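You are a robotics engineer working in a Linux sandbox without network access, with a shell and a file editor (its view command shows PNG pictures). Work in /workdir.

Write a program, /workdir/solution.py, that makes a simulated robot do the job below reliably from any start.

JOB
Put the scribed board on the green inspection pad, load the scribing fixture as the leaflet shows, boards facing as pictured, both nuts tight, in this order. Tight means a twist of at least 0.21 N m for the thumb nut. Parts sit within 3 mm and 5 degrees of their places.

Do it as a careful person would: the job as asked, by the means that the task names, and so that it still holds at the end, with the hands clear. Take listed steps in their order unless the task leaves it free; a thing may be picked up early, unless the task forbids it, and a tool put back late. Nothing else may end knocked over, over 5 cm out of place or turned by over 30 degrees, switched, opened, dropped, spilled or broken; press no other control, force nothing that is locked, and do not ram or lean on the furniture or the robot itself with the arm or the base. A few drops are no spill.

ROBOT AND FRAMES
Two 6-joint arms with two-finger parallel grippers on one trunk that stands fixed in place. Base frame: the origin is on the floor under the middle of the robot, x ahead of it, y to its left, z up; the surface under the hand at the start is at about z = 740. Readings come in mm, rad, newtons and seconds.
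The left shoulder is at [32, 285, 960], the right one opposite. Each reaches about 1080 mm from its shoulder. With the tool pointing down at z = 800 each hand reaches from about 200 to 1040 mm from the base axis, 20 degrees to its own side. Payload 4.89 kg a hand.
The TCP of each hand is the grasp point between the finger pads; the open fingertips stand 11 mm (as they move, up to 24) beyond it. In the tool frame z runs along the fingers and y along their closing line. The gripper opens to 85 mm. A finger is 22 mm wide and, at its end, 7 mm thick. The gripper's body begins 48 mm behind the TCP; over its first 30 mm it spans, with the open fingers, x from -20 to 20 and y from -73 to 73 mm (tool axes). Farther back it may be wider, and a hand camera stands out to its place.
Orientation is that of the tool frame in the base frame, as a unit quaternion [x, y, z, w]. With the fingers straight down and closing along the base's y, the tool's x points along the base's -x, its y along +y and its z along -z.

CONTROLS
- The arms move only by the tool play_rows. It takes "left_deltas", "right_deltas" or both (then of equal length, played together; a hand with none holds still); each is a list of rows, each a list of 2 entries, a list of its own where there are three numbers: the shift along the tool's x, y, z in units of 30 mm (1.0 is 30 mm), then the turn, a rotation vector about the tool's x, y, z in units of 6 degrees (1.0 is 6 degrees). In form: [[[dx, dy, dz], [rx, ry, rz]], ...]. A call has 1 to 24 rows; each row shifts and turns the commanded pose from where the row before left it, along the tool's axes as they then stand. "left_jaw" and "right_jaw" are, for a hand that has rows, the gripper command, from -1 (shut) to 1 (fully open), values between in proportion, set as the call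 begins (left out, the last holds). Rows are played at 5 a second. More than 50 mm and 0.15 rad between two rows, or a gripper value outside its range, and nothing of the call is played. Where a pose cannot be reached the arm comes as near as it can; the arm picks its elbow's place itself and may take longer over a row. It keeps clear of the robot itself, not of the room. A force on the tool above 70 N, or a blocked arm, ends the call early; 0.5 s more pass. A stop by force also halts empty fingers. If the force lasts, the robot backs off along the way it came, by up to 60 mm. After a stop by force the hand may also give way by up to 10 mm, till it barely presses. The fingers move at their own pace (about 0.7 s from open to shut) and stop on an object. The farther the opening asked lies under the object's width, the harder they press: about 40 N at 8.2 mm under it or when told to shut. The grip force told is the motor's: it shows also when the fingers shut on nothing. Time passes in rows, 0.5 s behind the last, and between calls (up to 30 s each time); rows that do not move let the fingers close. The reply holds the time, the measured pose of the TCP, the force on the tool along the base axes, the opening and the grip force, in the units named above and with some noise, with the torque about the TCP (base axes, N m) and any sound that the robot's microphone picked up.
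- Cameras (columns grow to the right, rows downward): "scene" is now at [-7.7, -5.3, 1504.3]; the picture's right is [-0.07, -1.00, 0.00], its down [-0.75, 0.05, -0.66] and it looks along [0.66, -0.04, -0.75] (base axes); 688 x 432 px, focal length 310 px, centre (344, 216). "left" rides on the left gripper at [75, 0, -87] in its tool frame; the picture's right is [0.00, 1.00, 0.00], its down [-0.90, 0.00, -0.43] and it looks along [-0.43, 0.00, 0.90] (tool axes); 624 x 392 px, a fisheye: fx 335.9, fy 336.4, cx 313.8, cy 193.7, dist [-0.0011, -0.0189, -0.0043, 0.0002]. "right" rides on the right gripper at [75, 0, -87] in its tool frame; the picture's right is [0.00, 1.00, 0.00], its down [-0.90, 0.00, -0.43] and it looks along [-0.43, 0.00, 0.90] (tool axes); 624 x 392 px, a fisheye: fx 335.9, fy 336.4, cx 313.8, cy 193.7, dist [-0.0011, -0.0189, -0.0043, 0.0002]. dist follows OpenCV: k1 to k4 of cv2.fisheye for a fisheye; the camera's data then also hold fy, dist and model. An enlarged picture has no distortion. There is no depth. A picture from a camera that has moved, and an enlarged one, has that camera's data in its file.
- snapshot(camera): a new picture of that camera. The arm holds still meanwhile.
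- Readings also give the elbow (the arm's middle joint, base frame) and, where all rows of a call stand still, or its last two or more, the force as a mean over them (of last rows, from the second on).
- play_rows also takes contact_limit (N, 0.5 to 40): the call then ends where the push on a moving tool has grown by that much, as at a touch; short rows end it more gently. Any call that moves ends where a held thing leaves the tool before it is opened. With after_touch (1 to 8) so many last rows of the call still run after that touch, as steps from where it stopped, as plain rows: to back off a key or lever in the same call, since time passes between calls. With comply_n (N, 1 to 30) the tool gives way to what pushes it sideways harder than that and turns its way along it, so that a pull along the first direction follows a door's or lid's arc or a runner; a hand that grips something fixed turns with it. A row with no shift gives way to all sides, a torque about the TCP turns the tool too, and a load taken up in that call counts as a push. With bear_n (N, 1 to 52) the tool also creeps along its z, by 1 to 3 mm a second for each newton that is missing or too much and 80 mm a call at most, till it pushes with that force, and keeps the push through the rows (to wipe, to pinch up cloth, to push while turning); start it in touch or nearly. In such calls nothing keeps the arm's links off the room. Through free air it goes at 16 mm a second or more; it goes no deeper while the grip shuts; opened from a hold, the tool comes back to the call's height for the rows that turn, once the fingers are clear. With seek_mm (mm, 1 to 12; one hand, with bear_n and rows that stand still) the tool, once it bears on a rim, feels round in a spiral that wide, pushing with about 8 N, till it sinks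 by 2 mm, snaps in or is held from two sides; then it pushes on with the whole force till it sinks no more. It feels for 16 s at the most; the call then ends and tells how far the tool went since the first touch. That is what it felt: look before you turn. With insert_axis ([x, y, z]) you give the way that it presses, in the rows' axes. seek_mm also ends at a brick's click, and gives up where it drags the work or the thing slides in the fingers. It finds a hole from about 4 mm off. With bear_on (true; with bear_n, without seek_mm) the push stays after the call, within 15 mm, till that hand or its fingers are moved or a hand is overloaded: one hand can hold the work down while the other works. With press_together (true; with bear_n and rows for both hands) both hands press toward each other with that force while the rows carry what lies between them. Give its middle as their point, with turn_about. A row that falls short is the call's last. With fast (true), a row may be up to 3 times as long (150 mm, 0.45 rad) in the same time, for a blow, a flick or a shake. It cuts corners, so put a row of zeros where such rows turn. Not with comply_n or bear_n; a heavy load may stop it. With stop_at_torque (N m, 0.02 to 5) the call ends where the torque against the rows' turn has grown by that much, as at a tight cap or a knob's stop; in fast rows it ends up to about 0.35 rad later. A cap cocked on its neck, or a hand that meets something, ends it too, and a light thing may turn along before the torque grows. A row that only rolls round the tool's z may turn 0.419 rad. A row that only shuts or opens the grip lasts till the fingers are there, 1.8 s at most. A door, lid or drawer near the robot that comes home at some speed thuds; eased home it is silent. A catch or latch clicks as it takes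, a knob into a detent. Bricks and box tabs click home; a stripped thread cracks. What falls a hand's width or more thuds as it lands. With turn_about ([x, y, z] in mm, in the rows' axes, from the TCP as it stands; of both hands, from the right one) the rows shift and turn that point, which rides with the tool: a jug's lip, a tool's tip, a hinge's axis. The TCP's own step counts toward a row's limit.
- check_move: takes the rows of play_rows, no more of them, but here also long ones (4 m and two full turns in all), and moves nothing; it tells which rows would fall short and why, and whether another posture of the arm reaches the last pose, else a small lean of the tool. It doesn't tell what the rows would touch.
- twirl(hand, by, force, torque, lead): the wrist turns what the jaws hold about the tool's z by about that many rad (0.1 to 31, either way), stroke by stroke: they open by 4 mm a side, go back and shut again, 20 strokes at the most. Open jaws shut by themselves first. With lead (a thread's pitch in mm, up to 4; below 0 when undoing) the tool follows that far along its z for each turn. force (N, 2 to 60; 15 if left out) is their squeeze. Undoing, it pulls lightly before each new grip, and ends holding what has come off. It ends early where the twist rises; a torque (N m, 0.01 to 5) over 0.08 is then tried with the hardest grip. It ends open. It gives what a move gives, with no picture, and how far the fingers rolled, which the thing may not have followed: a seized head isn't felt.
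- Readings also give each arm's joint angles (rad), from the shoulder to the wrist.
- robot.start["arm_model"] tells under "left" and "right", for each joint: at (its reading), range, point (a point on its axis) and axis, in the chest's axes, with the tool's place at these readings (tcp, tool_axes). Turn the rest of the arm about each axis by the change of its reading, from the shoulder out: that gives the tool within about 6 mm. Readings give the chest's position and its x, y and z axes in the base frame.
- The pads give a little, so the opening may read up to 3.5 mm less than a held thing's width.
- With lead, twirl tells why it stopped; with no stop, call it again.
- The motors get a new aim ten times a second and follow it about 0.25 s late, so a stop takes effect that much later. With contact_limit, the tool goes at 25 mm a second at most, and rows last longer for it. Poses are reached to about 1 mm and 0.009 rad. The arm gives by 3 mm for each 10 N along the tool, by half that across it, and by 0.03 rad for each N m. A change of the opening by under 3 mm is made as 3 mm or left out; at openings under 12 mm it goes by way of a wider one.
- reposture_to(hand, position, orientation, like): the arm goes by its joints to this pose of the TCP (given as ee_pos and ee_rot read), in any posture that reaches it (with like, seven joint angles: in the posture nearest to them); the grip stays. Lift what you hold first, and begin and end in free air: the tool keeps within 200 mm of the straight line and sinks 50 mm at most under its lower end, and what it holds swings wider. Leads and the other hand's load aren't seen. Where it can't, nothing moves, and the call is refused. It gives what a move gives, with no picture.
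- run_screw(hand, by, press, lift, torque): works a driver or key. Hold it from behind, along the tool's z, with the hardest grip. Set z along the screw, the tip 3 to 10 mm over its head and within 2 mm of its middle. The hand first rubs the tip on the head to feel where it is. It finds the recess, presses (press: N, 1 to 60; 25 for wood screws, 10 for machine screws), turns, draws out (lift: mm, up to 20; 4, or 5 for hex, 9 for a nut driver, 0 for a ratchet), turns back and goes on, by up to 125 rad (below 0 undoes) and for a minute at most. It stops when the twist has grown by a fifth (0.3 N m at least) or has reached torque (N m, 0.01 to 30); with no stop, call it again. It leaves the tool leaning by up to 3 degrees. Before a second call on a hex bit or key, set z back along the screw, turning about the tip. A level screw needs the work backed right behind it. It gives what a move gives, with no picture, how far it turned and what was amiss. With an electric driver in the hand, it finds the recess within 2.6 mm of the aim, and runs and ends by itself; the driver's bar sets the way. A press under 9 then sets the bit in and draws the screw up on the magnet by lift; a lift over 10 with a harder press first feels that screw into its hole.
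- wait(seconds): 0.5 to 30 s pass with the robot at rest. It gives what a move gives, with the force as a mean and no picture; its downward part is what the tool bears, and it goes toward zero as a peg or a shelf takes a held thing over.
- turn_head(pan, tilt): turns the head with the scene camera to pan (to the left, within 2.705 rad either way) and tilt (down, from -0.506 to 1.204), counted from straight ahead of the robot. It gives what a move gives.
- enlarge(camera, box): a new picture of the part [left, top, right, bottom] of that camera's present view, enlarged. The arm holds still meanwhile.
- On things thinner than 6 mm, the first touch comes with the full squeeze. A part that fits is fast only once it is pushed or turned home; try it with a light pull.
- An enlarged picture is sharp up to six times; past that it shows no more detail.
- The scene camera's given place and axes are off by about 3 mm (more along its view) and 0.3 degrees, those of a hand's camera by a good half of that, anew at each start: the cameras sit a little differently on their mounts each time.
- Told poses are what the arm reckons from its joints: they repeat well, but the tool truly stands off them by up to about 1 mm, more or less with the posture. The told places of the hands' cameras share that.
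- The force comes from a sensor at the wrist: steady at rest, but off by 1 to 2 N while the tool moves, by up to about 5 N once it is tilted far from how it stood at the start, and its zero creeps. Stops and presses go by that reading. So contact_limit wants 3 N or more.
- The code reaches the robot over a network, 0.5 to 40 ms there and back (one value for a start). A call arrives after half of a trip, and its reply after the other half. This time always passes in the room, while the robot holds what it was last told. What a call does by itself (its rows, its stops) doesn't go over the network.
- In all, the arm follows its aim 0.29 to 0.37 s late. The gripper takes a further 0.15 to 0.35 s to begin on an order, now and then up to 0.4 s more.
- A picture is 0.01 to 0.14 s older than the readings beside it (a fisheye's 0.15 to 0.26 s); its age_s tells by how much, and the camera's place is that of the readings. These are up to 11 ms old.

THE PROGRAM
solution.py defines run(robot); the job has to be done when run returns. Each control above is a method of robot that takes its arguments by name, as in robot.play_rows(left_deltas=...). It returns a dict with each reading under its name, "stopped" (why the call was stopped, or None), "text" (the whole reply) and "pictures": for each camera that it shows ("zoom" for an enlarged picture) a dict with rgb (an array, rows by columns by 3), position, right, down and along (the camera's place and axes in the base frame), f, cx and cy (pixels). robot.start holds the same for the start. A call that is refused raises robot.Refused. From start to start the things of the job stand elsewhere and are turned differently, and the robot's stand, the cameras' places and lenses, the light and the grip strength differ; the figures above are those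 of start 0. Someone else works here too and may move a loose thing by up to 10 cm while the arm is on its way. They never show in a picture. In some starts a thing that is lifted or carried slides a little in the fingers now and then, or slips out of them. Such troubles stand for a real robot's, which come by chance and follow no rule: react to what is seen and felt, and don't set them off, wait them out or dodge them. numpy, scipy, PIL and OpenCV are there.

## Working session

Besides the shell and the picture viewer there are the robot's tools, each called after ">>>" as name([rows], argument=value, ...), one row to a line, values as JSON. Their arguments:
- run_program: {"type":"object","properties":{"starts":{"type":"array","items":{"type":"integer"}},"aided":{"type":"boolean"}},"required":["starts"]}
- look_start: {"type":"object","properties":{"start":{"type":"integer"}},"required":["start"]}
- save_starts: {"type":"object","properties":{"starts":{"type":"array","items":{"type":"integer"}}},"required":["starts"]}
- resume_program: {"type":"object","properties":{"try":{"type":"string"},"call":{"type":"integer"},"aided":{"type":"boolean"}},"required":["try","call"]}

Start 0 reads:
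time_s: 0.0
left_ee_pos: [529.2, 185.1, 1054.1]
left_ee_rot: [0.0, 1.0, 0.001, 0.0]
left_wrist_force: [0.0, 0.0, 0.0]
left_torque: [0.0, 0.0, 0.0]
left_opening: 85.1
left_grasp_force: 0.0
left_joint angles: [0.206, 0.059, 0.0, 1.737, 1.796, 1.573, 0.206]
left_elbow: [83.9, 408.1, 1384.1]
right_ee_pos: [558.3, -228.7, 1041.8]
right_ee_rot: [0.0, 1.0, 0.0, 0.0]
right_wrist_force: [0.0, 0.0, 0.0]
right_torque: [0.0, 0.0, 0.0]
right_opening: 85.1
right_grasp_force: 0.1
right_joint angles: [0.113, 0.089, 0.0, 1.738, 1.827, 1.571, 0.113]
right_elbow: [96.9, -409.0, 1383.0]
chest position: [-0.0, -0.0, 959.9]
chest axes: [[1.0, 0.0, 0.0], [0.0, 1.0, 0.0], [0.0, 0.0, 1.0]]
head pan, tilt: [-0.068, 0.845]
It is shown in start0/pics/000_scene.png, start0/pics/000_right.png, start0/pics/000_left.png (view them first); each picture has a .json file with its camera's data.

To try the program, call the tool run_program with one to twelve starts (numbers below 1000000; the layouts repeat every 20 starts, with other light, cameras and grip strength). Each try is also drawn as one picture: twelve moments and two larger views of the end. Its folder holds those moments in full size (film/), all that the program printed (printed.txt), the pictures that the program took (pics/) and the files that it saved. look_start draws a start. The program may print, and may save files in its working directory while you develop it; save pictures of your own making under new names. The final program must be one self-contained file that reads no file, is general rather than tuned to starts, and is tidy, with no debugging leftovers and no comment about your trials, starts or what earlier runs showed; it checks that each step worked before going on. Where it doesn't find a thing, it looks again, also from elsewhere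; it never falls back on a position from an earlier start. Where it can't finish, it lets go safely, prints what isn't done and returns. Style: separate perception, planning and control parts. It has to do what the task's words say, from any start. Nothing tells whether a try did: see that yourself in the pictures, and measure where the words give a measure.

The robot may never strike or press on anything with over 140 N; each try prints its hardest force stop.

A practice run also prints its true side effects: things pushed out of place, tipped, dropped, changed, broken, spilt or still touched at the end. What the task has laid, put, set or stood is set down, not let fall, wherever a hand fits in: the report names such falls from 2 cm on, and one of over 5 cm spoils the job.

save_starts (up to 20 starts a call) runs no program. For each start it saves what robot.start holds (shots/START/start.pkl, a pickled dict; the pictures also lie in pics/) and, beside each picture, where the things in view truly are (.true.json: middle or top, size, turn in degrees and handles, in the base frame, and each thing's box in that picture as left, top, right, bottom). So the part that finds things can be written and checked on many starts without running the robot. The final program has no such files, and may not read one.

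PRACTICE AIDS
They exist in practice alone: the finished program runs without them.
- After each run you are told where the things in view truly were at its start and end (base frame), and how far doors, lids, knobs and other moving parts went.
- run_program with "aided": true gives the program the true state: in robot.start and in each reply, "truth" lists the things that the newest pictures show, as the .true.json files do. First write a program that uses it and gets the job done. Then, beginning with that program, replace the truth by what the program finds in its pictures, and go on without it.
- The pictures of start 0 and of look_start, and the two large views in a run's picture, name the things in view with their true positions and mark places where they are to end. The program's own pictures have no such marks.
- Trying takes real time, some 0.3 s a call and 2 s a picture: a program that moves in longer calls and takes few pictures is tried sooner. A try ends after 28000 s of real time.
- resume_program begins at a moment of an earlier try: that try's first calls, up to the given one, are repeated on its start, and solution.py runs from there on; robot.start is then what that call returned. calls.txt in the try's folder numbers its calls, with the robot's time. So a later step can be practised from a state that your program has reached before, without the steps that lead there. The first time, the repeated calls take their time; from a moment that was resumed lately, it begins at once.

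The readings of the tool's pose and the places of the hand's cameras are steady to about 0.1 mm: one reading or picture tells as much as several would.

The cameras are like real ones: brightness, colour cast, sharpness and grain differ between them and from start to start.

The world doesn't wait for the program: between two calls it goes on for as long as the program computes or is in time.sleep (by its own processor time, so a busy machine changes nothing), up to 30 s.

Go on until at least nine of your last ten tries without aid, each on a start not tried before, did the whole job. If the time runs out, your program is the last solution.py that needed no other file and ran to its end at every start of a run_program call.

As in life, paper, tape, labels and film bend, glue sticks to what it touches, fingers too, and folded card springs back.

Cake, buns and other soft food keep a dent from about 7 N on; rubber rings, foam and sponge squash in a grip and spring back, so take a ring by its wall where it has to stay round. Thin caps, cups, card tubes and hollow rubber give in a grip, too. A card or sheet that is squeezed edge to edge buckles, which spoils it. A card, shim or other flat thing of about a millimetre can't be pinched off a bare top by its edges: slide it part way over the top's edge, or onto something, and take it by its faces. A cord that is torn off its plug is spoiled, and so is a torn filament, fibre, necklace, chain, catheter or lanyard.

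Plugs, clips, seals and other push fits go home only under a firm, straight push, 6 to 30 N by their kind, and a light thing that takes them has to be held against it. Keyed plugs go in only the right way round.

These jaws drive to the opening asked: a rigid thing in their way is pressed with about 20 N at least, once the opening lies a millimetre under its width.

```bash
cd /workdir; ls -laR . | head -50; cat start0/pics/*.json; nproc; free -g; python3 -c "import cv2, scipy, numpy, sys; print(cv2.__version__, scipy.__version__, numpy.__version__, sys.version)"
```

```text
.:
total 16
drwxr-xr-x  4 agent agent 4096 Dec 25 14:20 .
drwxr-xr-x 22 root  root  4096 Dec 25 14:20 ..
drwxr-xr-x  2 agent agent 4096 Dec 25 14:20 pics
drwxr-xr-x  3 agent agent 4096 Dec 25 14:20 start0

./pics:
total 8
drwxr-xr-x 2 agent agent 4096 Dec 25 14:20 .
drwxr-xr-x 4 agent agent 4096 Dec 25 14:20 ..

./start0:
total 12
drwxr-xr-x 3 agent agent 4096 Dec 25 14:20 .
drwxr-xr-x 4 agent agent 4096 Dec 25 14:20 ..
drwxr-xr-x 2 agent agent 4096 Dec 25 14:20 pics

./start0/pics:
total 1096
drwxr-xr-x 2 agent agent   4096 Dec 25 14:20 .
drwxr-xr-x 3 agent agent   4096 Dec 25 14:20 ..
-rw-r--r-- 1 agent agent    270 Jan  1  1970 000_left.json
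-rw-r--r-- 1 agent agent 363507 Jan  1  1970 000_left.png
-rw-r--r-- 1 agent agent    272 Jan  1  1970 000_right.json
-rw-r--r-- 1 agent agent 299615 Jan  1  1970 000_right.png
-rw-r--r-- 1 agent agent    195 Jan  1  1970 000_scene.json
-rw-r--r-- 1 agent agent 430793 Jan  1  1970 000_scene.png
{"position": [454.0, 185.0, 1141.4], "right": [0.0003, 1.0, 0.001], "down": [0.9036, -0.0007, 0.4283], "along": [0.4283, 0.0008, -0.9036], "f": 335.9, "cx": 313.8, "cy": 193.7, "fy": 336.4, "dist": [-0.0011, -0.0189, -0.0043, 0.0002], "model": "fisheye", "age_s": 0.203}{"position": [483.3, -228.0, 1129.7], "right": [-0.0001, 1.0, 0.0001], "down": [0.9034, 0.0001, 0.4288], "along": [0.4288, 0.0001, -0.9034], "f": 335.9, "cx": 313.8, "cy": 193.7, "fy": 336.4, "dist": [-0.0011, -0.0189, -0.0043, 0.0002], "model": "fisheye", "age_s": 0.195}{"position": [-7.7, -5.3, 1504.3], "right": [-0.0675, -0.9977, 0.0], "down": [-0.7459, 0.0505, -0.6641], "along": [0.6626, -0.0448, -0.7476], "f": 310.2, "cx": 344.0, "cy": 216.0, "age_s": 0.041}2
               total        used        free      shared  buff/cache   available
Mem:               3           0           3           0           0           3
Swap:              0           0           0
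4.12.0 1.16.1 2.3.5 3.13.15 (main, Aug  5 2026, 12:25:43) [GCC 15.3.0]
```

View /workdir/start0/pics/000_scene.png

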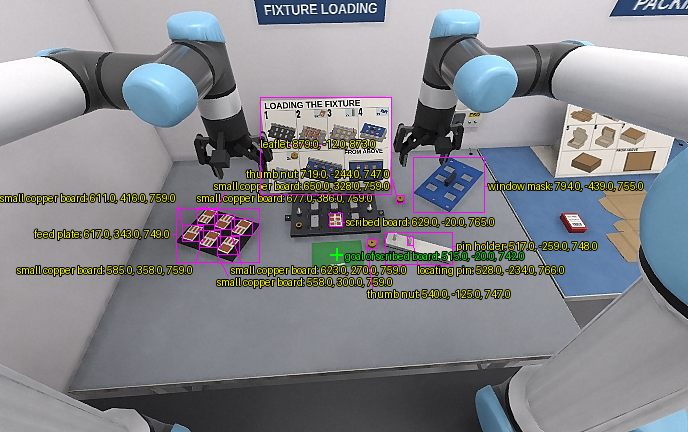

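View /workdir/start0/pics/000_right.png

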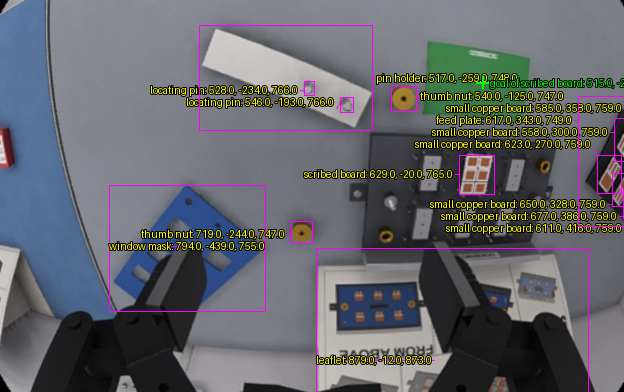

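View /workdir/start0/pics/000_left.png

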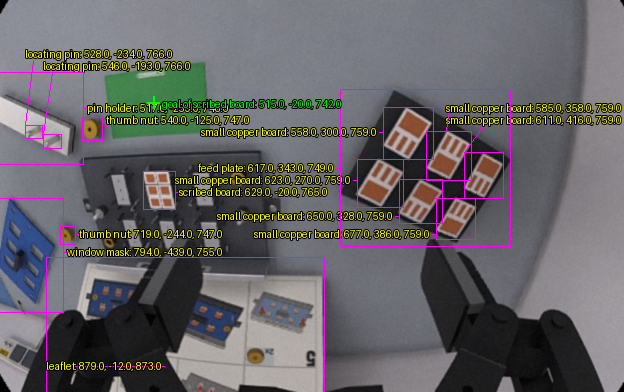

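>>> save_starts(starts=[0,1,2,3,4,5,6,7,8,9,10,11,12,13,14,15,16,17,18,19])

```text
shots/0: start.pkl, pics/000_scene.true.json, pics/000_right.true.json, pics/000_left.true.json
shots/1: start.pkl, pics/000_scene.true.json, pics/000_right.true.json, pics/000_left.true.json
shots/2: start.pkl, pics/000_scene.true.json, pics/000_right.true.json, pics/000_left.true.json
shots/3: start.pkl, pics/000_scene.true.json, pics/000_right.true.json, pics/000_left.true.json
shots/4: start.pkl, pics/000_scene.true.json, pics/000_right.true.json, pics/000_left.true.json
shots/5: start.pkl, pics/000_scene.true.json, pics/000_right.true.json, pics/000_left.true.json
shots/6: start.pkl, pics/000_scene.true.json, pics/000_right.true.json, pics/000_left.true.json
shots/7: start.pkl, pics/000_scene.true.json, pics/000_right.true.json, pics/000_left.true.json
shots/8: start.pkl, pics/000_scene.true.json, pics/000_right.true.json, pics/000_left.true.json
shots/9: start.pkl, pics/000_scene.true.json, pics/000_right.true.json, pics/000_left.true.json
shots/10: start.pkl, pics/000_scene.true.json, pics/000_right.true.json, pics/000_left.true.json
shots/11: start.pkl, pics/000_scene.true.json, pics/000_right.true.json, pics/000_left.true.json
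shots/12: start.pkl, pics/000_scene.true.json, pics/000_right.true.json, pics/000_left.true.json
shots/13: start.pkl, pics/000_scene.true.json, pics/000_right.true.json, pics/000_left.true.json
shots/14: start.pkl, pics/000_scene.true.json, pics/000_right.true.json, pics/000_left.true.json
shots/15: start.pkl, pics/000_scene.true.json, pics/000_right.true.json, pics/000_left.true.json
shots/16: start.pkl, pics/000_scene.true.json, pics/000_right.true.json, pics/000_left.true.json
shots/17: start.pkl, pics/000_scene.true.json, pics/000_right.true.json, pics/000_left.true.json
shots/18: start.pkl, pics/000_scene.true.json, pics/000_right.true.json, pics/000_left.true.json
shots/19: start.pkl, pics/000_scene.true.json, pics/000_right.true.json, pics/000_left.true.json
```

```bash
cd /workdir; cat > solution.py <<'EOF'
import numpy as np
def run(robot):
    print(robot.start.keys())
    print(robot.start['text'])
    print(robot.start['arm_model'])
    print(robot.start.get('truth'))
    r = robot.enlarge(camera="scene", box=[255,92,400,198])
    print(r['text'])
    r = robot.enlarge(camera="scene", box=[255,105,330,150])
    r = robot.enlarge(camera="scene", box=[322,105,397,150])
    r = robot.enlarge(camera="scene", box=[255,145,330,195])
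    r = robot.enlarge(camera="scene", box=[322,145,397,195])
    r = robot.enlarge(camera="scene", box=[278,185,392,255])
    r = robot.enlarge(camera="right", box=[350,120,580,270])
    r = robot.enlarge(camera="left", box=[335,85,520,250])
    print({k:(v if k!='rgb' else v.shape) for k,v in r['pictures']['zoom'].items()})
EOF
```

```text
(no output)
```

>>> run_program(starts=[0], aided=true)

```text
start 0: the program ran to its end; ended at 0 s after 8 calls; force stops 0; side effects: none; picture: runs/002_start0/film.png
truly, at the start (base frame, mm): scribed board middle [629.0, -20.0, 765.0], turned -90.0 degrees; green inspection pad top [515.0, -20.0, 742.0], turned 90.0 degrees; small copper board middle [677.0, 386.0, 759.0], turned -113.0 degrees; small copper board middle [650.0, 328.0, 759.0], turned 63.0 degrees; small copper board middle [623.0, 270.0, 759.0], turned -118.0 degrees; small copper board middle [611.0, 416.0, 759.0], turned 68.0 degrees; small copper board middle [585.0, 358.0, 759.0], turned -114.0 degrees; small copper board middle [558.0, 300.0, 759.0], turned 62.0 degrees; window mask middle [794.0, -439.0, 755.0], turned -45.0 degrees; locating pin middle [546.0, -193.0, 766.0], turned 66.0 degrees; locating pin middle [528.0, -234.0, 766.0], turned 66.0 degrees; thumb nut middle [719.0, -244.0, 747.0], turned -32.0 degrees; thumb nut middle [540.0, -125.0, 747.0], turned 10.0 degrees; pin holder middle [517.0, -259.0, 748.0], turned -114.0 degrees; feed plate middle [617.0, 343.0, 749.0], turned -115.0 degrees; leaflet middle [879.0, -12.0, 873.0], turned -90.0 degrees
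truly, at the end (base frame, mm): scribed board middle [629.0, -20.0, 765.0], turned -90.0 degrees; green inspection pad top [515.0, -20.0, 742.0], turned 90.0 degrees; small copper board middle [677.0, 386.0, 759.0], turned -113.0 degrees; small copper board middle [650.0, 328.0, 759.0], turned 63.0 degrees; small copper board middle [623.0, 270.0, 759.0], turned -118.0 degrees; small copper board middle [611.0, 416.0, 759.0], turned 68.0 degrees; small copper board middle [585.0, 358.0, 759.0], turned -114.0 degrees; small copper board middle [558.0, 300.0, 759.0], turned 62.0 degrees; window mask middle [794.0, -439.0, 755.0], turned -45.0 degrees; locating pin middle [546.0, -193.0, 766.0], turned 66.0 degrees; locating pin middle [528.0, -234.0, 766.0], turned 66.0 degrees; thumb nut middle [719.0, -244.0, 747.0], turned -32.0 degrees; thumb nut middle [540.0, -125.0, 747.0], turned 10.0 degrees; pin holder middle [517.0, -259.0, 748.0], turned -114.0 degrees; feed plate middle [617.0, 343.0, 749.0], turned -115.0 degrees; leaflet middle [879.0, -12.0, 873.0], turned -90.0 degrees
4.0, 2.0], 'yaw': -90.0, 'tilt': 0, 'foot_top_z': [764.0, 766.0]}, {'name': 'green inspection pad', 'top': [515.0, -20.0, 742.0], 'size': [150.0, 90.0], 'yaw': 90.0}, {'name': 'small copper board', 'centre': [677.0, 386.0, 759.0], 'size': [38.0, 54.0, 2.0], 'yaw': -113.0, 'tilt': 0, 'foot_top_z': [758.0, 760.0]}, {'name': 'small copper board', 'centre': [650.0, 328.0, 759.0], 'size': [38.0, 54.0, 2.0], 'yaw': 63.0, 'tilt': 0, 'foot_top_z': [758.0, 760.0]}, {'name': 'small copper board', 'centre': [623.0, 270.0, 759.0], 'size': [38.0, 54.0, 2.0], 'yaw': -118.0, 'tilt': 0, 'foot_top_z': [758.0, 760.0]}, {'name': 'small copper board', 'centre': [611.0, 416.0, 759.0], 'size': [38.0, 54.0, 2.0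], 'yaw': 68.0, 'tilt': 0, 'foot_top_z': [758.0, 760.0]}, {'name': 'small copper board', 'centre': [585.0, 358.0, 759.0], 'size': [38.0, 54.0, 2.0], 'yaw': -114.0, 'tilt': 0, 'foot_top_z': [758.0, 760.0]}, {'name': 'small copper board', 'centre': [558.0, 300.0, 759.0], 'size': [38.0, 54.0, 2.0], 'yaw': 62.0, 'tilt': 0, 'foot_top_z': [758.0, 760.0]}, {'name': 'window mask', 'centre': [794.0, -439.0, 755.0], 'size': [260.0, 140.0, 30.0], 'yaw': -45.0, 'tilt': 0, 'foot_top_z': [740.0, 770.0]}, {'name': 'locating pin', 'centre': [546.0, -193.0, 766.0], 'size': [10.0, 10.0, 44.0], 'yaw': 66.0, 'tilt': 0, 'foot_top_z': [744.0, 788.0]}, {'name': 'locating pin', 'centre': [528.0, -234.0, 766.0], 'size': [10.0, 10.0, 44.0], 'yaw': 66.0, 'tilt': 0, 'foot_top_z': [744.0, 788.0]}, {'name': 'thumb nut', 'centre': [719.0, -244.0, 747.0], 'size': [28.0, 27.0, 15.0], 'yaw': -32.0, 'tilt': 0, 'foot_top_z': [740.0, 755.0]}, {'name': 'thumb nut', 'centre': [540.0, -125.0, 747.0], 'size': [28.0, 27.0, 15.0], 'yaw': 10.0, 'tilt': 0, 'foot_top_z': [740.0, 755.0]}, {'name': 'pin holder', 'centre': [517.0, -259.0, 748.0], 'size': [190.0, 45.0, 16.0], 'yaw': -114.0, 'tilt': 0, 'foot_top_z': [740.0, 756.0]}, {'name': 'feed plate', 'centre': [617.0, 343.0, 749.0], 'size': [200.0, 150.0, 18.0], 'yaw': -115.0, 'tilt': 0, 'foot_top_z': [740.0, 758.0]}, {'name': 'leaflet', 'centre': [879.0, -12.0, 873.0], 'size': [420.0, 193.0, 265.0], 'yaw': -90.0, 'tilt': 0, 'foot_top_z': [740.0, 1005.0]}]
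4.08 times; it has an f, cx and cy of its own
{'position': array([ 454. ,  185. , 1141.4]), 'right': array([3.e-04, 1.e+00, 8.e-04]), 'down': array([ 9.037e-01, -5.000e-04,  4.282e-01]), 'along': array([ 4.282e-01,  6.000e-04, -9.037e-01]), 'f': 920.1, 'cx': -58.5, 'cy': 401.7, 'age_s': 0.197, 'rgb': (624, 624, 3)}
```

```bash
cd /workdir; ls -R runs/002_start0; cat runs/002_start0/printed.txt | cut -c1-3000; cat shots/0/pics/000_scene.true.json
```

```text
runs/002_start0:
calls.txt
film
film.png
pics
printed.txt
solution.py

runs/002_start0/film:
00_0s.png
01_0s.png
02_0s.png
03_0s.png
04_0s.png
05_0s.png
06_0s.png
07_0s.png
08_0s.png
09_0s.png
10_0s.png
11_0s.png

runs/002_start0/pics:
000_left.json
000_left.png
000_right.json
000_right.png
000_scene.json
000_scene.png
001_zoom.json
001_zoom.png
002_zoom.json
002_zoom.png
003_zoom.json
003_zoom.png
004_zoom.json
004_zoom.png
005_zoom.json
005_zoom.png
006_zoom.json
006_zoom.png
007_zoom.json
007_zoom.png
008_zoom.json
008_zoom.png
dict_keys(['stopped', 'text', 'time_s', 'left_ee_pos', 'left_ee_rot', 'left_wrist_force', 'left_torque', 'left_opening', 'left_grasp_force', 'left_joint angles', 'left_elbow', 'right_ee_pos', 'right_ee_rot', 'right_wrist_force', 'right_torque', 'right_opening', 'right_grasp_force', 'right_joint angles', 'right_elbow', 'chest position', 'chest axes', 'head pan, tilt', 'truth', 'pictures', 'arm_model'])
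time_s: 0.0
left_ee_pos: [529.2, 185.1, 1054.1]
left_ee_rot: [0.0, 1.0, 0.001, 0.0]
left_wrist_force: [0.0, 0.0, 0.0]
left_torque: [0.0, 0.0, 0.0]
left_opening: 85.1
left_grasp_force: 0.0
left_joint angles: [0.206, 0.059, 0.0, 1.737, 1.796, 1.573, 0.206]
left_elbow: [83.9, 408.1, 1384.1]
right_ee_pos: [558.3, -228.7, 1041.8]
right_ee_rot: [0.0, 1.0, 0.0, 0.0]
right_wrist_force: [0.0, 0.0, 0.0]
right_torque: [0.0, 0.0, 0.0]
right_opening: 85.1
right_grasp_force: 0.1
right_joint angles: [0.113, 0.089, 0.0, 1.738, 1.827, 1.571, 0.113]
right_elbow: [96.9, -409.0, 1383.0]
chest position: [-0.0, -0.0, 959.9]
chest axes: [[1.0, 0.0, 0.0], [0.0, 1.0, 0.0], [0.0, 0.0, 1.0]]
head pan, tilt: [-0.068, 0.845]
{'left': {'at': [0.2063, 0.06021, 0.0, 1.73695, 1.79647, 1.57167, 0.20612], 'range': [[-2.96706, 2.96706], [-1.65806, 1.95477], [0.0, 0.0], [0.03491, 2.86234], [-1.15192, 4.76475], [-2.96706, 2.96706], [-3.05433, 3.05433]], 'point': [[60.0, 420.0, 0.0], [31.7, 284.9, 0.0], [31.7, 284.9, 0.0], [83.6, 407.9, 424.2], [457.5, 329.7, 336.2], [431.5, 205.3, 336.2], [529.3, 185.0, 236.2]], 'axis': [[0.0, 0.0, -1.0], [0.2049, 0.9788, 0.0], [0.0, 0.0, 0.0], [0.2049, 0.9788, 0.0], [-0.2049, -0.9788, 0.0], [0.9788, -0.2049, -0.0007], [0.0005, -0.001, 1.0]], 'slides': [False, False, False, False, False, False, False], 'tcp': [529.2, 185.1, 94.1], 'tool_axes': [[-1.0, 0.0001, 0.0005], [0.0001, 1.0, 0.001], [-0.0005, 0.001, -1.0]]}, 'right': {'at': [0.11275, 0.08884, 0.0, 1.73887, 1.82753, 1.5708, 0.11257], 'range': [[-2.96706, 2.96706], [-1.65806, 1.95477], [0.0, 0.0], [0.03491, 2.86234], [-1.15192, 4.76475], [-2.96706, 2.96706], [-3.05433, 3.05433]], 'point': [[60.0, -420.0, 0.0], [44.5, -282.9, 0.0], [44.5, -282.9, 0.0], [96.7, -408.8, 423.3], [473.4, -366.2, 323.7], [459.1, -240.0, 323.7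], [558.5, -228.7, 223.7]], 'axis': [[0.0, 0.0, 1.0], [-0.1124, 0.9937, 0.0], [0.0, 0.0, 0.0], [-0.1124, 0.9937, 0.0], [0.1124, -0.9937, 0.0], [-0.9937, -0.1124, 0.0003], [-0.0003, 0.0, -1.0]], 'slides': [False, False, False, False, False, False, False], 'tcp': [558.4, -228.7, 81.6], 'tool_axes': [[-1.0, -0.0001, 0.0003], [-0.0001, 1.0, 0.0], [-0.0003, 0.0, -1.0]]}}
[{'name': 'scribed board', 'centre': [629.0, -20.0, 765.0], 'size': [38.0, 54.0, 2.0], 'yaw': -90.0, 'tilt': 0, 'foot_top_z': [764.0, 766.0]}, {'name': 'green inspection pad', 'top': [515.0, -20.0, 742.0], 'size': [150.0, 90.0], 'yaw': 90.0}, {'name': 'small copper board', 'centre': [677.0, 386.0, 759.0], 'size': [38.0, 54.0, 2.0], 'yaw': -113.0, 'tilt': 0, 'foot_top_z': [758.0, 760.0]}, {'name': 'small copper board', 'centre': [650.0, 328.0, 759.0], 'size': [38.0, 54.0, 2.0], 'yaw': 63.0, 'tilt': 0, 'foot_top_z': [758.0, 760.0]}, {'name': 'small copper board', 'centre': [623.0, 270.0, 759.0], 'size': [38.0, 54.0, 2.0], 'yaw': -118.0, 'tilt': 0, 'foot_top_z': [758.0, 760.0]}, {'name': 'small copper board', 'centre': [611.0, 416.0, 759.0], 'size': [38.0, 54.0, 2.0], 'yaw': 68.0, 'tilt': 0, 'foot_top_z': [758.0, 760.0]}, {'name': 'small copper board', 'centre': [585.0, 358.0, 759.0], 'size': [38.0, 54.0, 2.0], 'yaw': -114.0, 'tilt': 0, 'foot_top_z': [758.0, 760.0]}, {'name': 'small copper board', 'centre': [558.0, 300.0, 759.0], 'size': [38.0, 54.0, 2.0], 'yaw': 62.0, 'tilt': 0, 'foot_top_z': [758.0, 760.0]}, {'name': 'window mask', 'centre': [794.0, -439.0, 755.0], 'size': [260.0, 140.0, 30.0], 'yaw': -45.0, 'tilt': 0, 'foot_top_z': [740.0, 770.0]}, {'name': 'locating pin', 'centre': [546.0, -193.0, 766.0], 'size': [10.0, 10.0, 44.0], 'yaw': 66.0, 'tilt': 0, 'foot_top_z': [744.0, 788.0]}, {'name': 'locating pin',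 'centre': [528.0, -234.0, 766.0], 'size': [10.0, 10.0, 44.0], 'yaw': 66.0, 'tilt': 0, 'foot_top_z': [744.0, 788.0]}, {'name': 'thumb nut', 'centre': [719.0, -244.0, 747.0], 'size': [28.0, 27.0, 15.0], 'yaw': -32.0, 'tilt': 0, 'foot_top_z': [740.0, 755.0]}, {'name': 'thumb nut', 'centre': [540.0, -125.0, 747.0], 'size': [28.0, 27.0, 15.0], 'yaw': 10.0, 'tilt': 0, 'foot_top_z': [740.0, 755.0]}, {'name': 'pin holder', 'centre': [517.0, -259.0, 748.0], 'size': [190.0, 45.0, 16.0], 'yaw': -114.0, 'tilt': 0, 'foot_top_z': [740.0, 756.0]}, {'name': 'feed plate', 'centre': [617.0, 343.0, 749.0], 'size': [200.0, 150.0, 18.0], 'yaw': -115.0, 'tilt': 0, 'foot_top_z': [740.0, 758.0]}, {'name': 'leaflet', 'centre': [879.0, -12.0, 873.0], 'size': [420.0, 193.0, 265.0], 'yaw': -90.0, 'tilt': 0, 'foot_top_z': [740.0, 1005.0]}]
4.08 times; it has an f, cx and cy of its own
{'position': array([ 454. ,  185. , 1141.4]), 'right': array([3.e-04, 1.e+00, 8.e-04]), 'down': array([ 9.037e-01, -5.000e-04,  4.282e-01]), 'along': array([ 4.282e-01,  6.000e-04, -9.037e-01]), 'f': 920.1, 'cx': -58.5, 'cy': 401.7, 'age_s': 0.197, 'rgb': (624, 624, 3)}
{"time_s": 0.0, "things": [{"name": "scribed board", "centre": [629.0, -20.0, 765.0], "size": [38.0, 54.0, 2.0], "yaw": -90.0, "tilt": 0, "foot_top_z": [764.0, 766.0], "box": [329, 213, 342, 226]}, {"name": "green inspection pad", "top": [515.0, -20.0, 742.0], "size": [150.0, 90.0], "yaw": 90.0}, {"name": "small copper board", "centre": [677.0, 386.0, 759.0], "size": [38.0, 54.0, 2.0], "yaw": -113.0, "tilt": 0, "foot_top_z": [758.0, 760.0], "box": [197, 209, 217, 224]}, {"name": "small copper board", "centre": [650.0, 328.0, 759.0], "size": [38.0, 54.0, 2.0], "yaw": 63.0, "tilt": 0, "foot_top_z": [758.0, 760.0], "box": [214, 214, 234, 229]}, {"name": "small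 copper board", "centre": [623.0, 270.0, 759.0], "size": [38.0, 54.0, 2.0], "yaw": -118.0, "tilt": 0, "foot_top_z": [758.0, 760.0], "box": [231, 219, 252, 235]}, {"name": "small copper board", "centre": [611.0, 416.0, 759.0], "size": [38.0, 54.0, 2.0], "yaw": 68.0, "tilt": 0, "foot_top_z": [758.0, 760.0], "box": [182, 225, 203, 241]}, {"name": "small copper board", "centre": [585.0, 358.0, 759.0], "size": [38.0, 54.0, 2.0], "yaw": -114.0, "tilt": 0, "foot_top_z": [758.0, 760.0], "box": [199, 230, 220, 247]}, {"name": "small copper board", "centre": [558.0, 300.0, 759.0], "size": [38.0, 54.0, 2.0], "yaw": 62.0, "tilt": 0, "foot_top_z": [758.0, 760.0], "box": [217, 236, 239, 254]}, {"name": "window mask", "centre": [794.0, -439.0, 755.0], "size": [260.0, 140.0, 30.0], "yaw": -45.0, "tilt": 0, "foot_top_z": [740.0, 770.0], "box": [413, 157, 484, 212]}, {"name": "locating pin", "centre": [546.0, -193.0, 766.0], "size": [10.0, 10.0, 44.0], "yaw": 66.0, "tilt": 0, "foot_top_z": [744.0, 788.0]}, {"name": "locating pin", "centre": [528.0, -234.0, 766.0], "size": [10.0, 10.0, 44.0], "yaw": 66.0, "tilt": 0, "foot_top_z": [744.0, 788.0], "box": [407, 236, 413, 245]}, {"name": "thumb nut", "centre": [719.0, -244.0, 747.0], "size": [28.0, 27.0, 15.0], "yaw": -32.0, "tilt": 0, "foot_top_z": [740.0, 755.0], "box": [396, 195, 404, 203]}, {"name": "thumb nut", "centre": [540.0, -125.0, 747.0], "size": [28.0, 27.0, 15.0], "yaw": 10.0, "tilt": 0, "foot_top_z": [740.0, 755.0], "box": [367, 239, 377, 248]}, {"name": "pin holder", "centre": [517.0, -259.0, 748.0], "size": [190.0, 45.0, 16.0], "yaw": -114.0, "tilt": 0, "foot_top_z": [740.0, 756.0], "box": [385, 232, 452, 264]}, {"name": "feed plate", "centre": [617.0, 343.0, 749.0], "size": [200.0, 150.0, 18.0], "yaw": -115.0, "tilt": 0, "foot_top_z":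 [740.0, 758.0], "box": [176, 208, 259, 262]}, {"name": "leaflet", "centre": [879.0, -12.0, 873.0], "size": [420.0, 193.0, 265.0], "yaw": -90.0, "tilt": 0, "foot_top_z": [740.0, 1005.0], "box": [260, 97, 391, 194]}]}
```

View /workdir/runs/002_start0/pics/001_zoom.png

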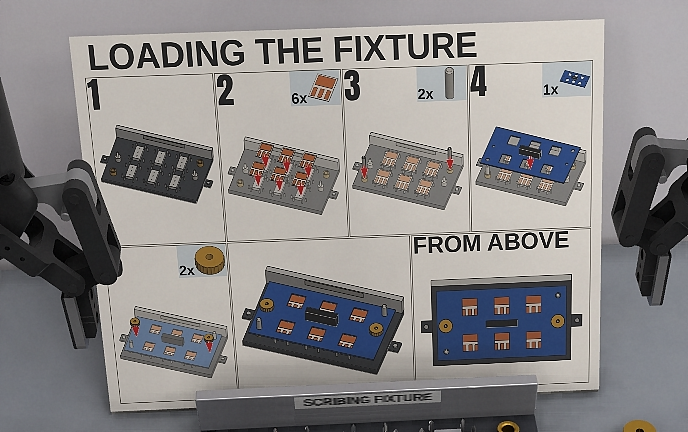

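View /workdir/runs/002_start0/pics/006_zoom.png

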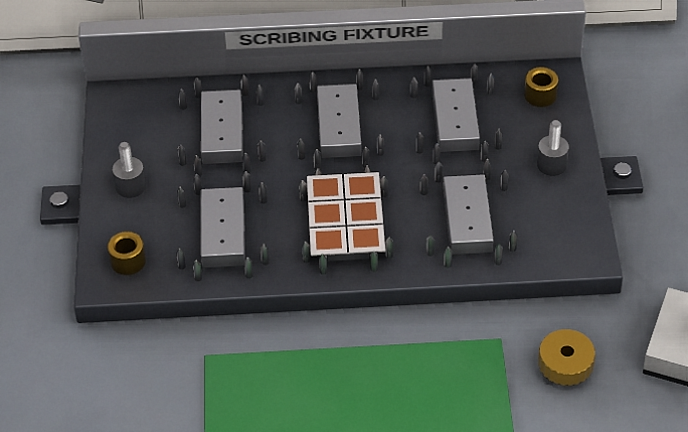

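View /workdir/runs/002_start0/pics/007_zoom.png

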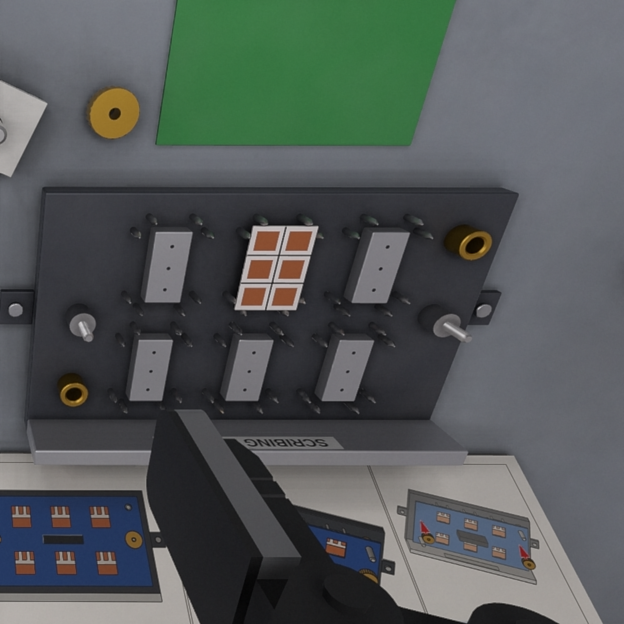

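View /workdir/runs/002_start0/pics/008_zoom.png

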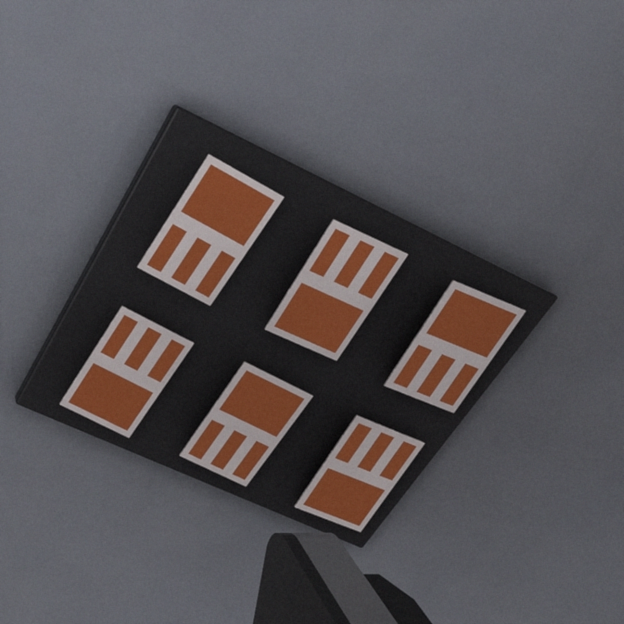

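View /workdir/runs/002_start0/film.png

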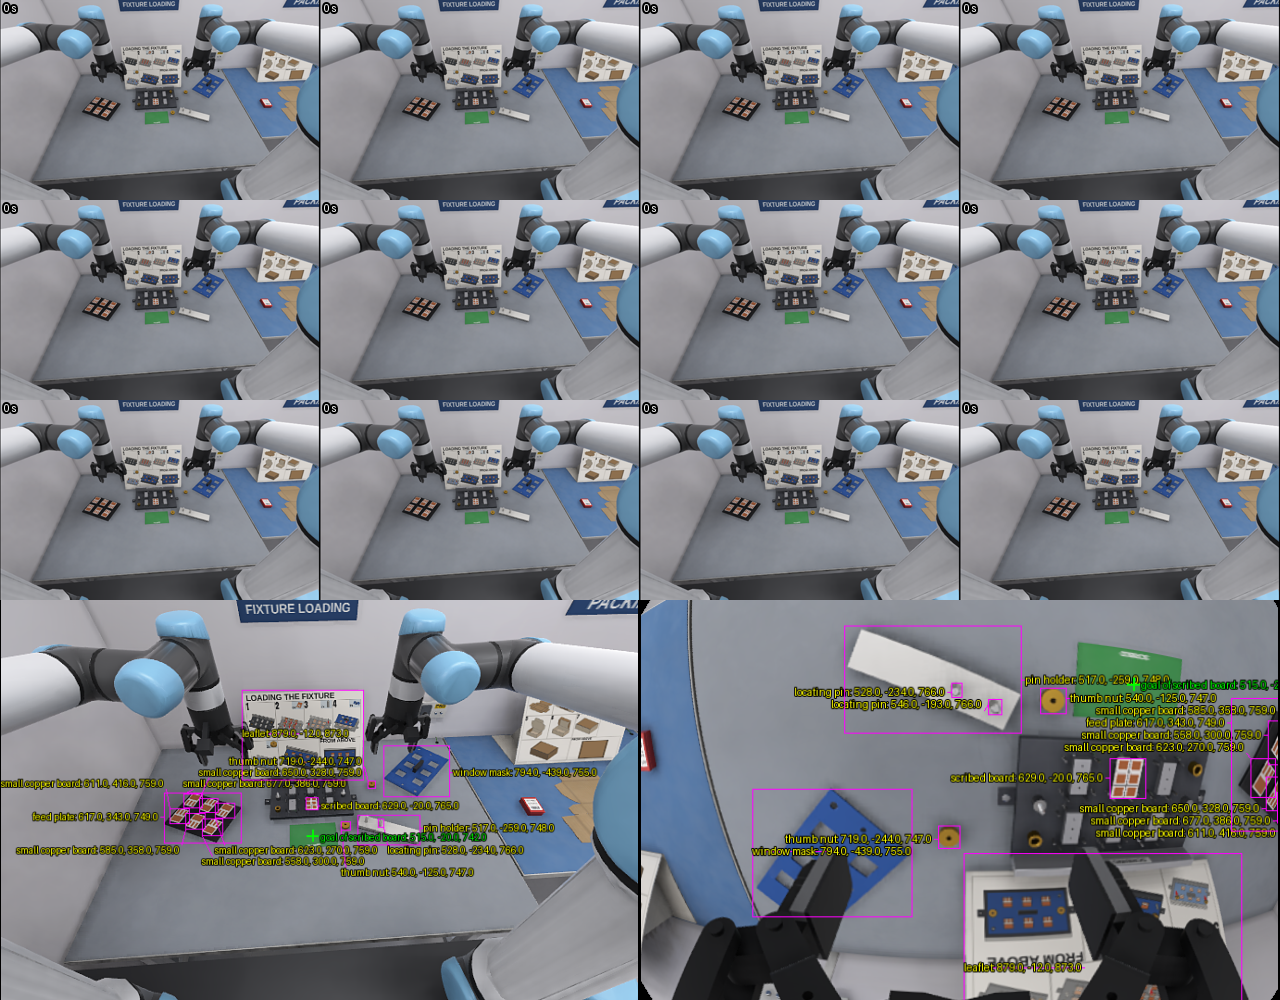

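```bash
cd /workdir; mkdir -p dev out; cat > dev/mont.py <<'EOF'
import pickle, numpy as np, cv2, json
for g in range(0,20,4):
    ims=[]
    for s in range(g,g+4):
        d=pickle.load(open(f'shots/{s}/start.pkl','rb'))
        im=d['pictures']['scene']['rgb'].copy()
        cv2.putText(im,str(s),(10,30),0,1,(255,0,0),2)
        ims.append(im)
    cv2.imwrite(f'out/m{g}.png',np.vstack([np.hstack(ims[:2]),np.hstack(ims[2:])])[...,::-1])
for s in range(20):
    d=pickle.load(open(f'shots/{s}/start.pkl','rb'))
    T={}
    for c in ('scene','left','right'):
        for t in json.load(open(f'shots/{s}/pics/000_{c}.true.json'))['things']:
            T[(t['name'],tuple(t.get('centre',t.get('top'))))]=t
    print(s, d['left_ee_pos'], d['right_ee_pos'], d['head pan, tilt'], d['chest position'])
    print('   ', '; '.join(f"{k[0].split()[-1] if k[0]!='scribed board' else 'scribed'} {[int(x) for x in k[1]]} {int(t['yaw'])}" for k,t in T.items() if k[0]!='small copper board'))
    print('    boards', [int(t['yaw']) for k,t in T.items() if k[0]=='small copper board'], set((k[0],tuple(t['size'])) for k,t in T.items()) if s<2 else '')
EOF
python3 dev/mont.py
```

```text
0 [529.2, 185.1, 1054.1] [558.3, -228.7, 1041.8] [-0.068, 0.845] [-0.0, -0.0, 959.9]
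    scribed [629, -20, 765] -90; pad [515, -20, 742] 90; mask [794, -439, 755] -45; pin [546, -193, 766] 66; pin [528, -234, 766] 66; nut [719, -244, 747] -32; nut [540, -125, 747] 10; holder [517, -259, 748] -114; plate [617, 343, 749] -115; leaflet [879, -12, 873] -90
    boards [-113, 63, -118, 68, -114, 62] {('small copper board', (38.0, 54.0, 2.0)), ('thumb nut', (28.0, 27.0, 15.0)), ('green inspection pad', (150.0, 90.0)), ('leaflet', (420.0, 193.0, 265.0)), ('locating pin', (10.0, 10.0, 44.0)), ('window mask', (260.0, 140.0, 30.0)), ('pin holder', (190.0, 45.0, 16.0)), ('feed plate', (200.0, 150.0, 18.0)), ('scribed board', (38.0, 54.0, 2.0))}
1 [523.0, 201.8, 1026.5] [506.4, -241.2, 1096.7] [-0.099, 0.84] [0.0, -0.1, 959.9]
    scribed [679, 30, 765] -90; pad [565, 30, 742] 90; mask [792, -339, 755] 109; pin [447, -150, 766] 115; pin [466, -190, 766] 115; nut [691, -157, 747] -71; nut [751, -146, 747] -94; plate [643, 302, 749] -93; holder [478, -215, 748] -65
    boards [-91, 85, -96, 90, -92, 84] {('small copper board', (38.0, 54.0, 2.0)), ('thumb nut', (28.0, 27.0, 15.0)), ('green inspection pad', (150.0, 90.0)), ('locating pin', (10.0, 10.0, 44.0)), ('window mask', (260.0, 140.0, 30.0)), ('pin holder', (190.0, 45.0, 16.0)), ('feed plate', (200.0, 150.0, 18.0)), ('scribed board', (38.0, 54.0, 2.0))}
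2 [603.1, 261.9, 1069.3] [584.8, -169.1, 1068.3] [0.031, 0.831] [-0.2, -0.0, 959.9]
    scribed [679, 30, 765] -90; pad [565, 30, 742] 90; mask [865, -351, 755] 123; pin [607, -133, 766] 111; pin [623, -175, 766] 111; nut [741, -78, 761] -73; nut [638, -310, 747] 12; holder [633, -200, 748] -69; plate [609, 306, 749] -121; leaflet [924, 58, 873] -88
    boards [-119, 57, -124, 62, -120, 56] 
3 [624.5, 259.1, 1056.1] [706.1, -388.5, 1045.8] [-0.065, 0.805] [0.1, 0.2, 959.8]
    scribed [729, -20, 765] -90; pad [615, -20, 742] 90; mask [908, -387, 755] 109; pin [550, -146, 766] 104; pin [561, -190, 766] 104; nut [652, -395, 747] 85; nut [550, -353, 747] -126; plate [640, 309, 749] -108; holder [568, -216, 748] -76; leaflet [971, 100, 873] -85
    boards [-106, 70, -111, 75, -107, 69] 
4 [651.1, 192.2, 1040.6] [664.0, -285.8, 1014.4] [-0.103, 0.777] [0.1, 0.0, 960.0]
    scribed [729, -20, 765] -90; pad [615, -20, 742] 90; mask [902, -395, 755] 138; pin [602, -188, 766] 51; pin [574, -224, 766] 51; nut [808, 10, 761] -78; nut [660, -409, 747] -147; holder [557, -245, 748] -129; plate [793, 255, 749] -90; leaflet [986, 39, 873] -88
    boards [-88, 88, -93, 93, -89, 87] 
5 [646.3, 216.3, 1013.3] [610.0, -265.5, 1075.0] [-0.12, 0.852] [0.2, 0.0, 960.1]
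    scribed [629, -20, 765] -90; pad [515, -20, 742] 90; mask [759, -395, 755] -43; pin [524, -175, 766] 91; pin [525, -220, 766] 91; nut [645, -141, 761] 116; nut [460, -211, 747] -58; plate [584, 299, 749] -89; holder [525, -247, 748] -89; leaflet [897, -23, 873] -89
    boards [-87, 89, -92, 94, -88, 88] 
6 [572.5, 215.4, 1050.9] [606.2, -276.0, 1037.6] [-0.082, 0.833] [-0.0, -0.1, 960.1]
    scribed [679, 30, 765] -90; pad [565, 30, 742] 90; mask [821, -336, 755] 59; pin [591, -163, 766] 94; pin [594, -208, 766] 94; nut [533, -117, 747] -136; nut [518, -229, 747] -21; holder [596, -235, 748] -86; plate [589, 282, 749] -114; leaflet [927, 53, 873] -87
    boards [-112, 64, -117, 69, -113, 63] 
7 [652.1, 335.5, 1078.6] [537.7, -157.8, 1034.3] [-0.014, 0.826] [-0.0, 0.1, 960.2]
    scribed [679, 80, 765] -90; pad [565, 80, 742] 90; mask [805, -306, 755] 90; pin [522, -81, 766] 75; pin [511, -125, 766] 75; nut [694, -78, 747] -117; nut [673, -297, 747] -16; holder [504, -151, 748] -105; plate [617, 368, 749] -64
    boards [-62, 114, -67, 119, -63, 113] 
8 [514.1, 222.9, 1014.6] [597.4, -311.3, 1032.4] [0.035, 0.881] [-0.0, -0.0, 960.1]
    scribed [629, -20, 765] -90; pad [515, -20, 742] 90; mask [744, -349, 755] 150; pin [515, -239, 766] 90; pin [515, -284, 766] 90; nut [645, -125, 761] -6; nut [451, -330, 747] -94; holder [515, -311, 748] -90; plate [647, 303, 749] -69; leaflet [878, 40, 873] -88
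    boards [-67, 109, -72, 114, -68, 108] 
9 [510.0, 232.3, 1099.3] [573.8, -196.8, 1041.1] [-0.017, 0.89] [0.1, -0.0, 960.1]
    scribed [629, -20, 765] -90; pad [515, -20, 742] 90; mask [743, -425, 755] -102; pin [583, -239, 766] 81; pin [577, -283, 766] 81; nut [501, -361, 747] 173; nut [482, -113, 747] -172; holder [573, -310, 748] -99; plate [648, 335, 749] -62; leaflet [879, -14, 873] -88
    boards [-60, 116, -65, 121, -61, 115] 
10 [577.8, 266.0, 1061.6] [567.6, -183.6, 1090.7] [0.031, 0.833] [0.1, 0.1, 960.0]
    scribed [679, 30, 765] -90; pad [565, 30, 742] 90; mask [810, -341, 755] 51; pin [482, -154, 766] 93; pin [484, -198, 766] 93; nut [554, -222, 747] 100; nut [520, -154, 747] 130; plate [659, 388, 749] -120; holder [486, -225, 748] -87
    boards [-118, 58, -123, 63, -119, 57] 
11 [562.0, 240.2, 1077.5] [648.6, -315.3, 1075.9] [-0.016, 0.812] [0.1, 0.1, 960.1]
    scribed [729, -20, 765] -90; pad [615, -20, 742] 90; mask [846, -408, 755] -76; pin [645, -198, 766] 90; pin [645, -243, 766] 90; nut [588, -183, 747] -4; nut [637, -395, 747] -110; holder [645, -270, 748] -90; plate [755, 293, 749] -79
    boards [-77, 99, -82, 104, -78, 98] 
12 [574.7, 250.8, 1045.6] [576.2, -262.2, 1018.1] [-0.066, 0.86] [0.1, 0.1, 960.0]
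    scribed [679, -20, 765] -90; pad [565, -20, 742] 90; mask [743, -407, 755] -98; pin [613, -246, 766] 89; pin [612, -291, 766] 89; nut [786, -208, 747] -135; nut [516, -186, 747] -144; holder [611, -318, 748] -91; plate [637, 292, 749] -77
    boards [-75, 101, -80, 106, -76, 100] 
13 [565.2, 209.6, 1008.4] [537.7, -160.1, 1006.8] [0.005, 0.887] [-0.2, 0.0, 960.0]
    scribed [679, 30, 765] -90; pad [565, 30, 742] 90; mask [816, -341, 755] -174; pin [528, -167, 766] 72; pin [514, -210, 766] 72; nut [669, -132, 747] 172; nut [438, -255, 747] -148; holder [506, -236, 748] -108; plate [676, 317, 749] -71; leaflet [935, 61, 873] -92
    boards [-69, 107, -74, 112, -70, 106] 
14 [511.5, 229.2, 1096.2] [555.3, -252.9, 1046.8] [-0.106, 0.846] [-0.1, 0.1, 960.1]
    scribed [629, -20, 765] -90; pad [515, -20, 742] 90; mask [755, -405, 755] 135; pin [462, -133, 766] 86; pin [459, -178, 766] 86; nut [456, -351, 747] 75; nut [692, -157, 761] 44; holder [457, -205, 748] -94; plate [660, 320, 749] -78
    boards [-76, 100, -81, 105, -77, 99] 
15 [529.3, 185.8, 1099.0] [612.0, -297.3, 1037.5] [-0.047, 0.855] [-0.1, 0.2, 960.1]
    scribed [629, -20, 765] -90; pad [515, -20, 742] 90; mask [761, -376, 755] -98; pin [562, -221, 766] 84; pin [558, -266, 766] 84; nut [490, -242, 747] -59; nut [585, -372, 747] -86; holder [555, -293, 748] -96; plate [606, 310, 749] -87
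    boards [-85, 91, -90, 96, -86, 90] 
16 [660.4, 386.2, 1090.8] [540.7, -147.7, 1053.4] [-0.086, 0.843] [0.1, -0.1, 960.0]
    scribed [679, 30, 765] -90; pad [565, 30, 742] 90; mask [791, -375, 755] 20; pin [476, -115, 766] 81; pin [469, -159, 766] 81; nut [580, -340, 747] -106; nut [624, -82, 752] -52; holder [465, -186, 748] -99; plate [636, 317, 749] -90
    boards [-88, 88, -93, 93, -89, 87] 
17 [631.2, 329.8, 1065.5] [622.3, -148.9, 1022.4] [0.026, 0.85] [-0.2, 0.3, 960.0]
    scribed [679, 30, 765] -90; pad [565, 30, 742] 90; mask [847, -331, 755] 138; pin [620, -172, 766] 102; pin [630, -216, 766] 102; nut [538, -170, 747] 89; nut [604, -56, 747] -163; holder [635, -242, 748] -78; plate [703, 366, 749] -108; leaflet [936, 84, 873] -90
    boards [-106, 70, -111, 75, -107, 69] 
18 [504.8, 243.0, 1096.0] [616.3, -238.3, 1089.1] [-0.021, 0.845] [0.0, -0.0, 960.2]
    scribed [679, -20, 765] -90; pad [565, -20, 742] 90; mask [811, -389, 755] 170; pin [556, -197, 766] 63; pin [535, -237, 766] 63; nut [766, -183, 747] -80; nut [758, -238, 747] -1; holder [523, -261, 748] -117; plate [711, 328, 749] -112
    boards [-110, 66, -115, 71, -111, 65] 
19 [589.6, 274.8, 1050.1] [675.0, -334.4, 1023.8] [-0.072, 0.867] [0.1, -0.0, 959.9]
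    scribed [629, -20, 765] -90; pad [515, -20, 742] 90; mask [792, -396, 755] -141; pin [540, -148, 766] 84; pin [536, -193, 766] 84; nut [452, -342, 747] 134; nut [635, -193, 747] -46; plate [675, 278, 749] -88; holder [533, -220, 748] -96; leaflet [881, 5, 873] -87
    boards [-86, 90, -91, 95, -87, 89] 
```

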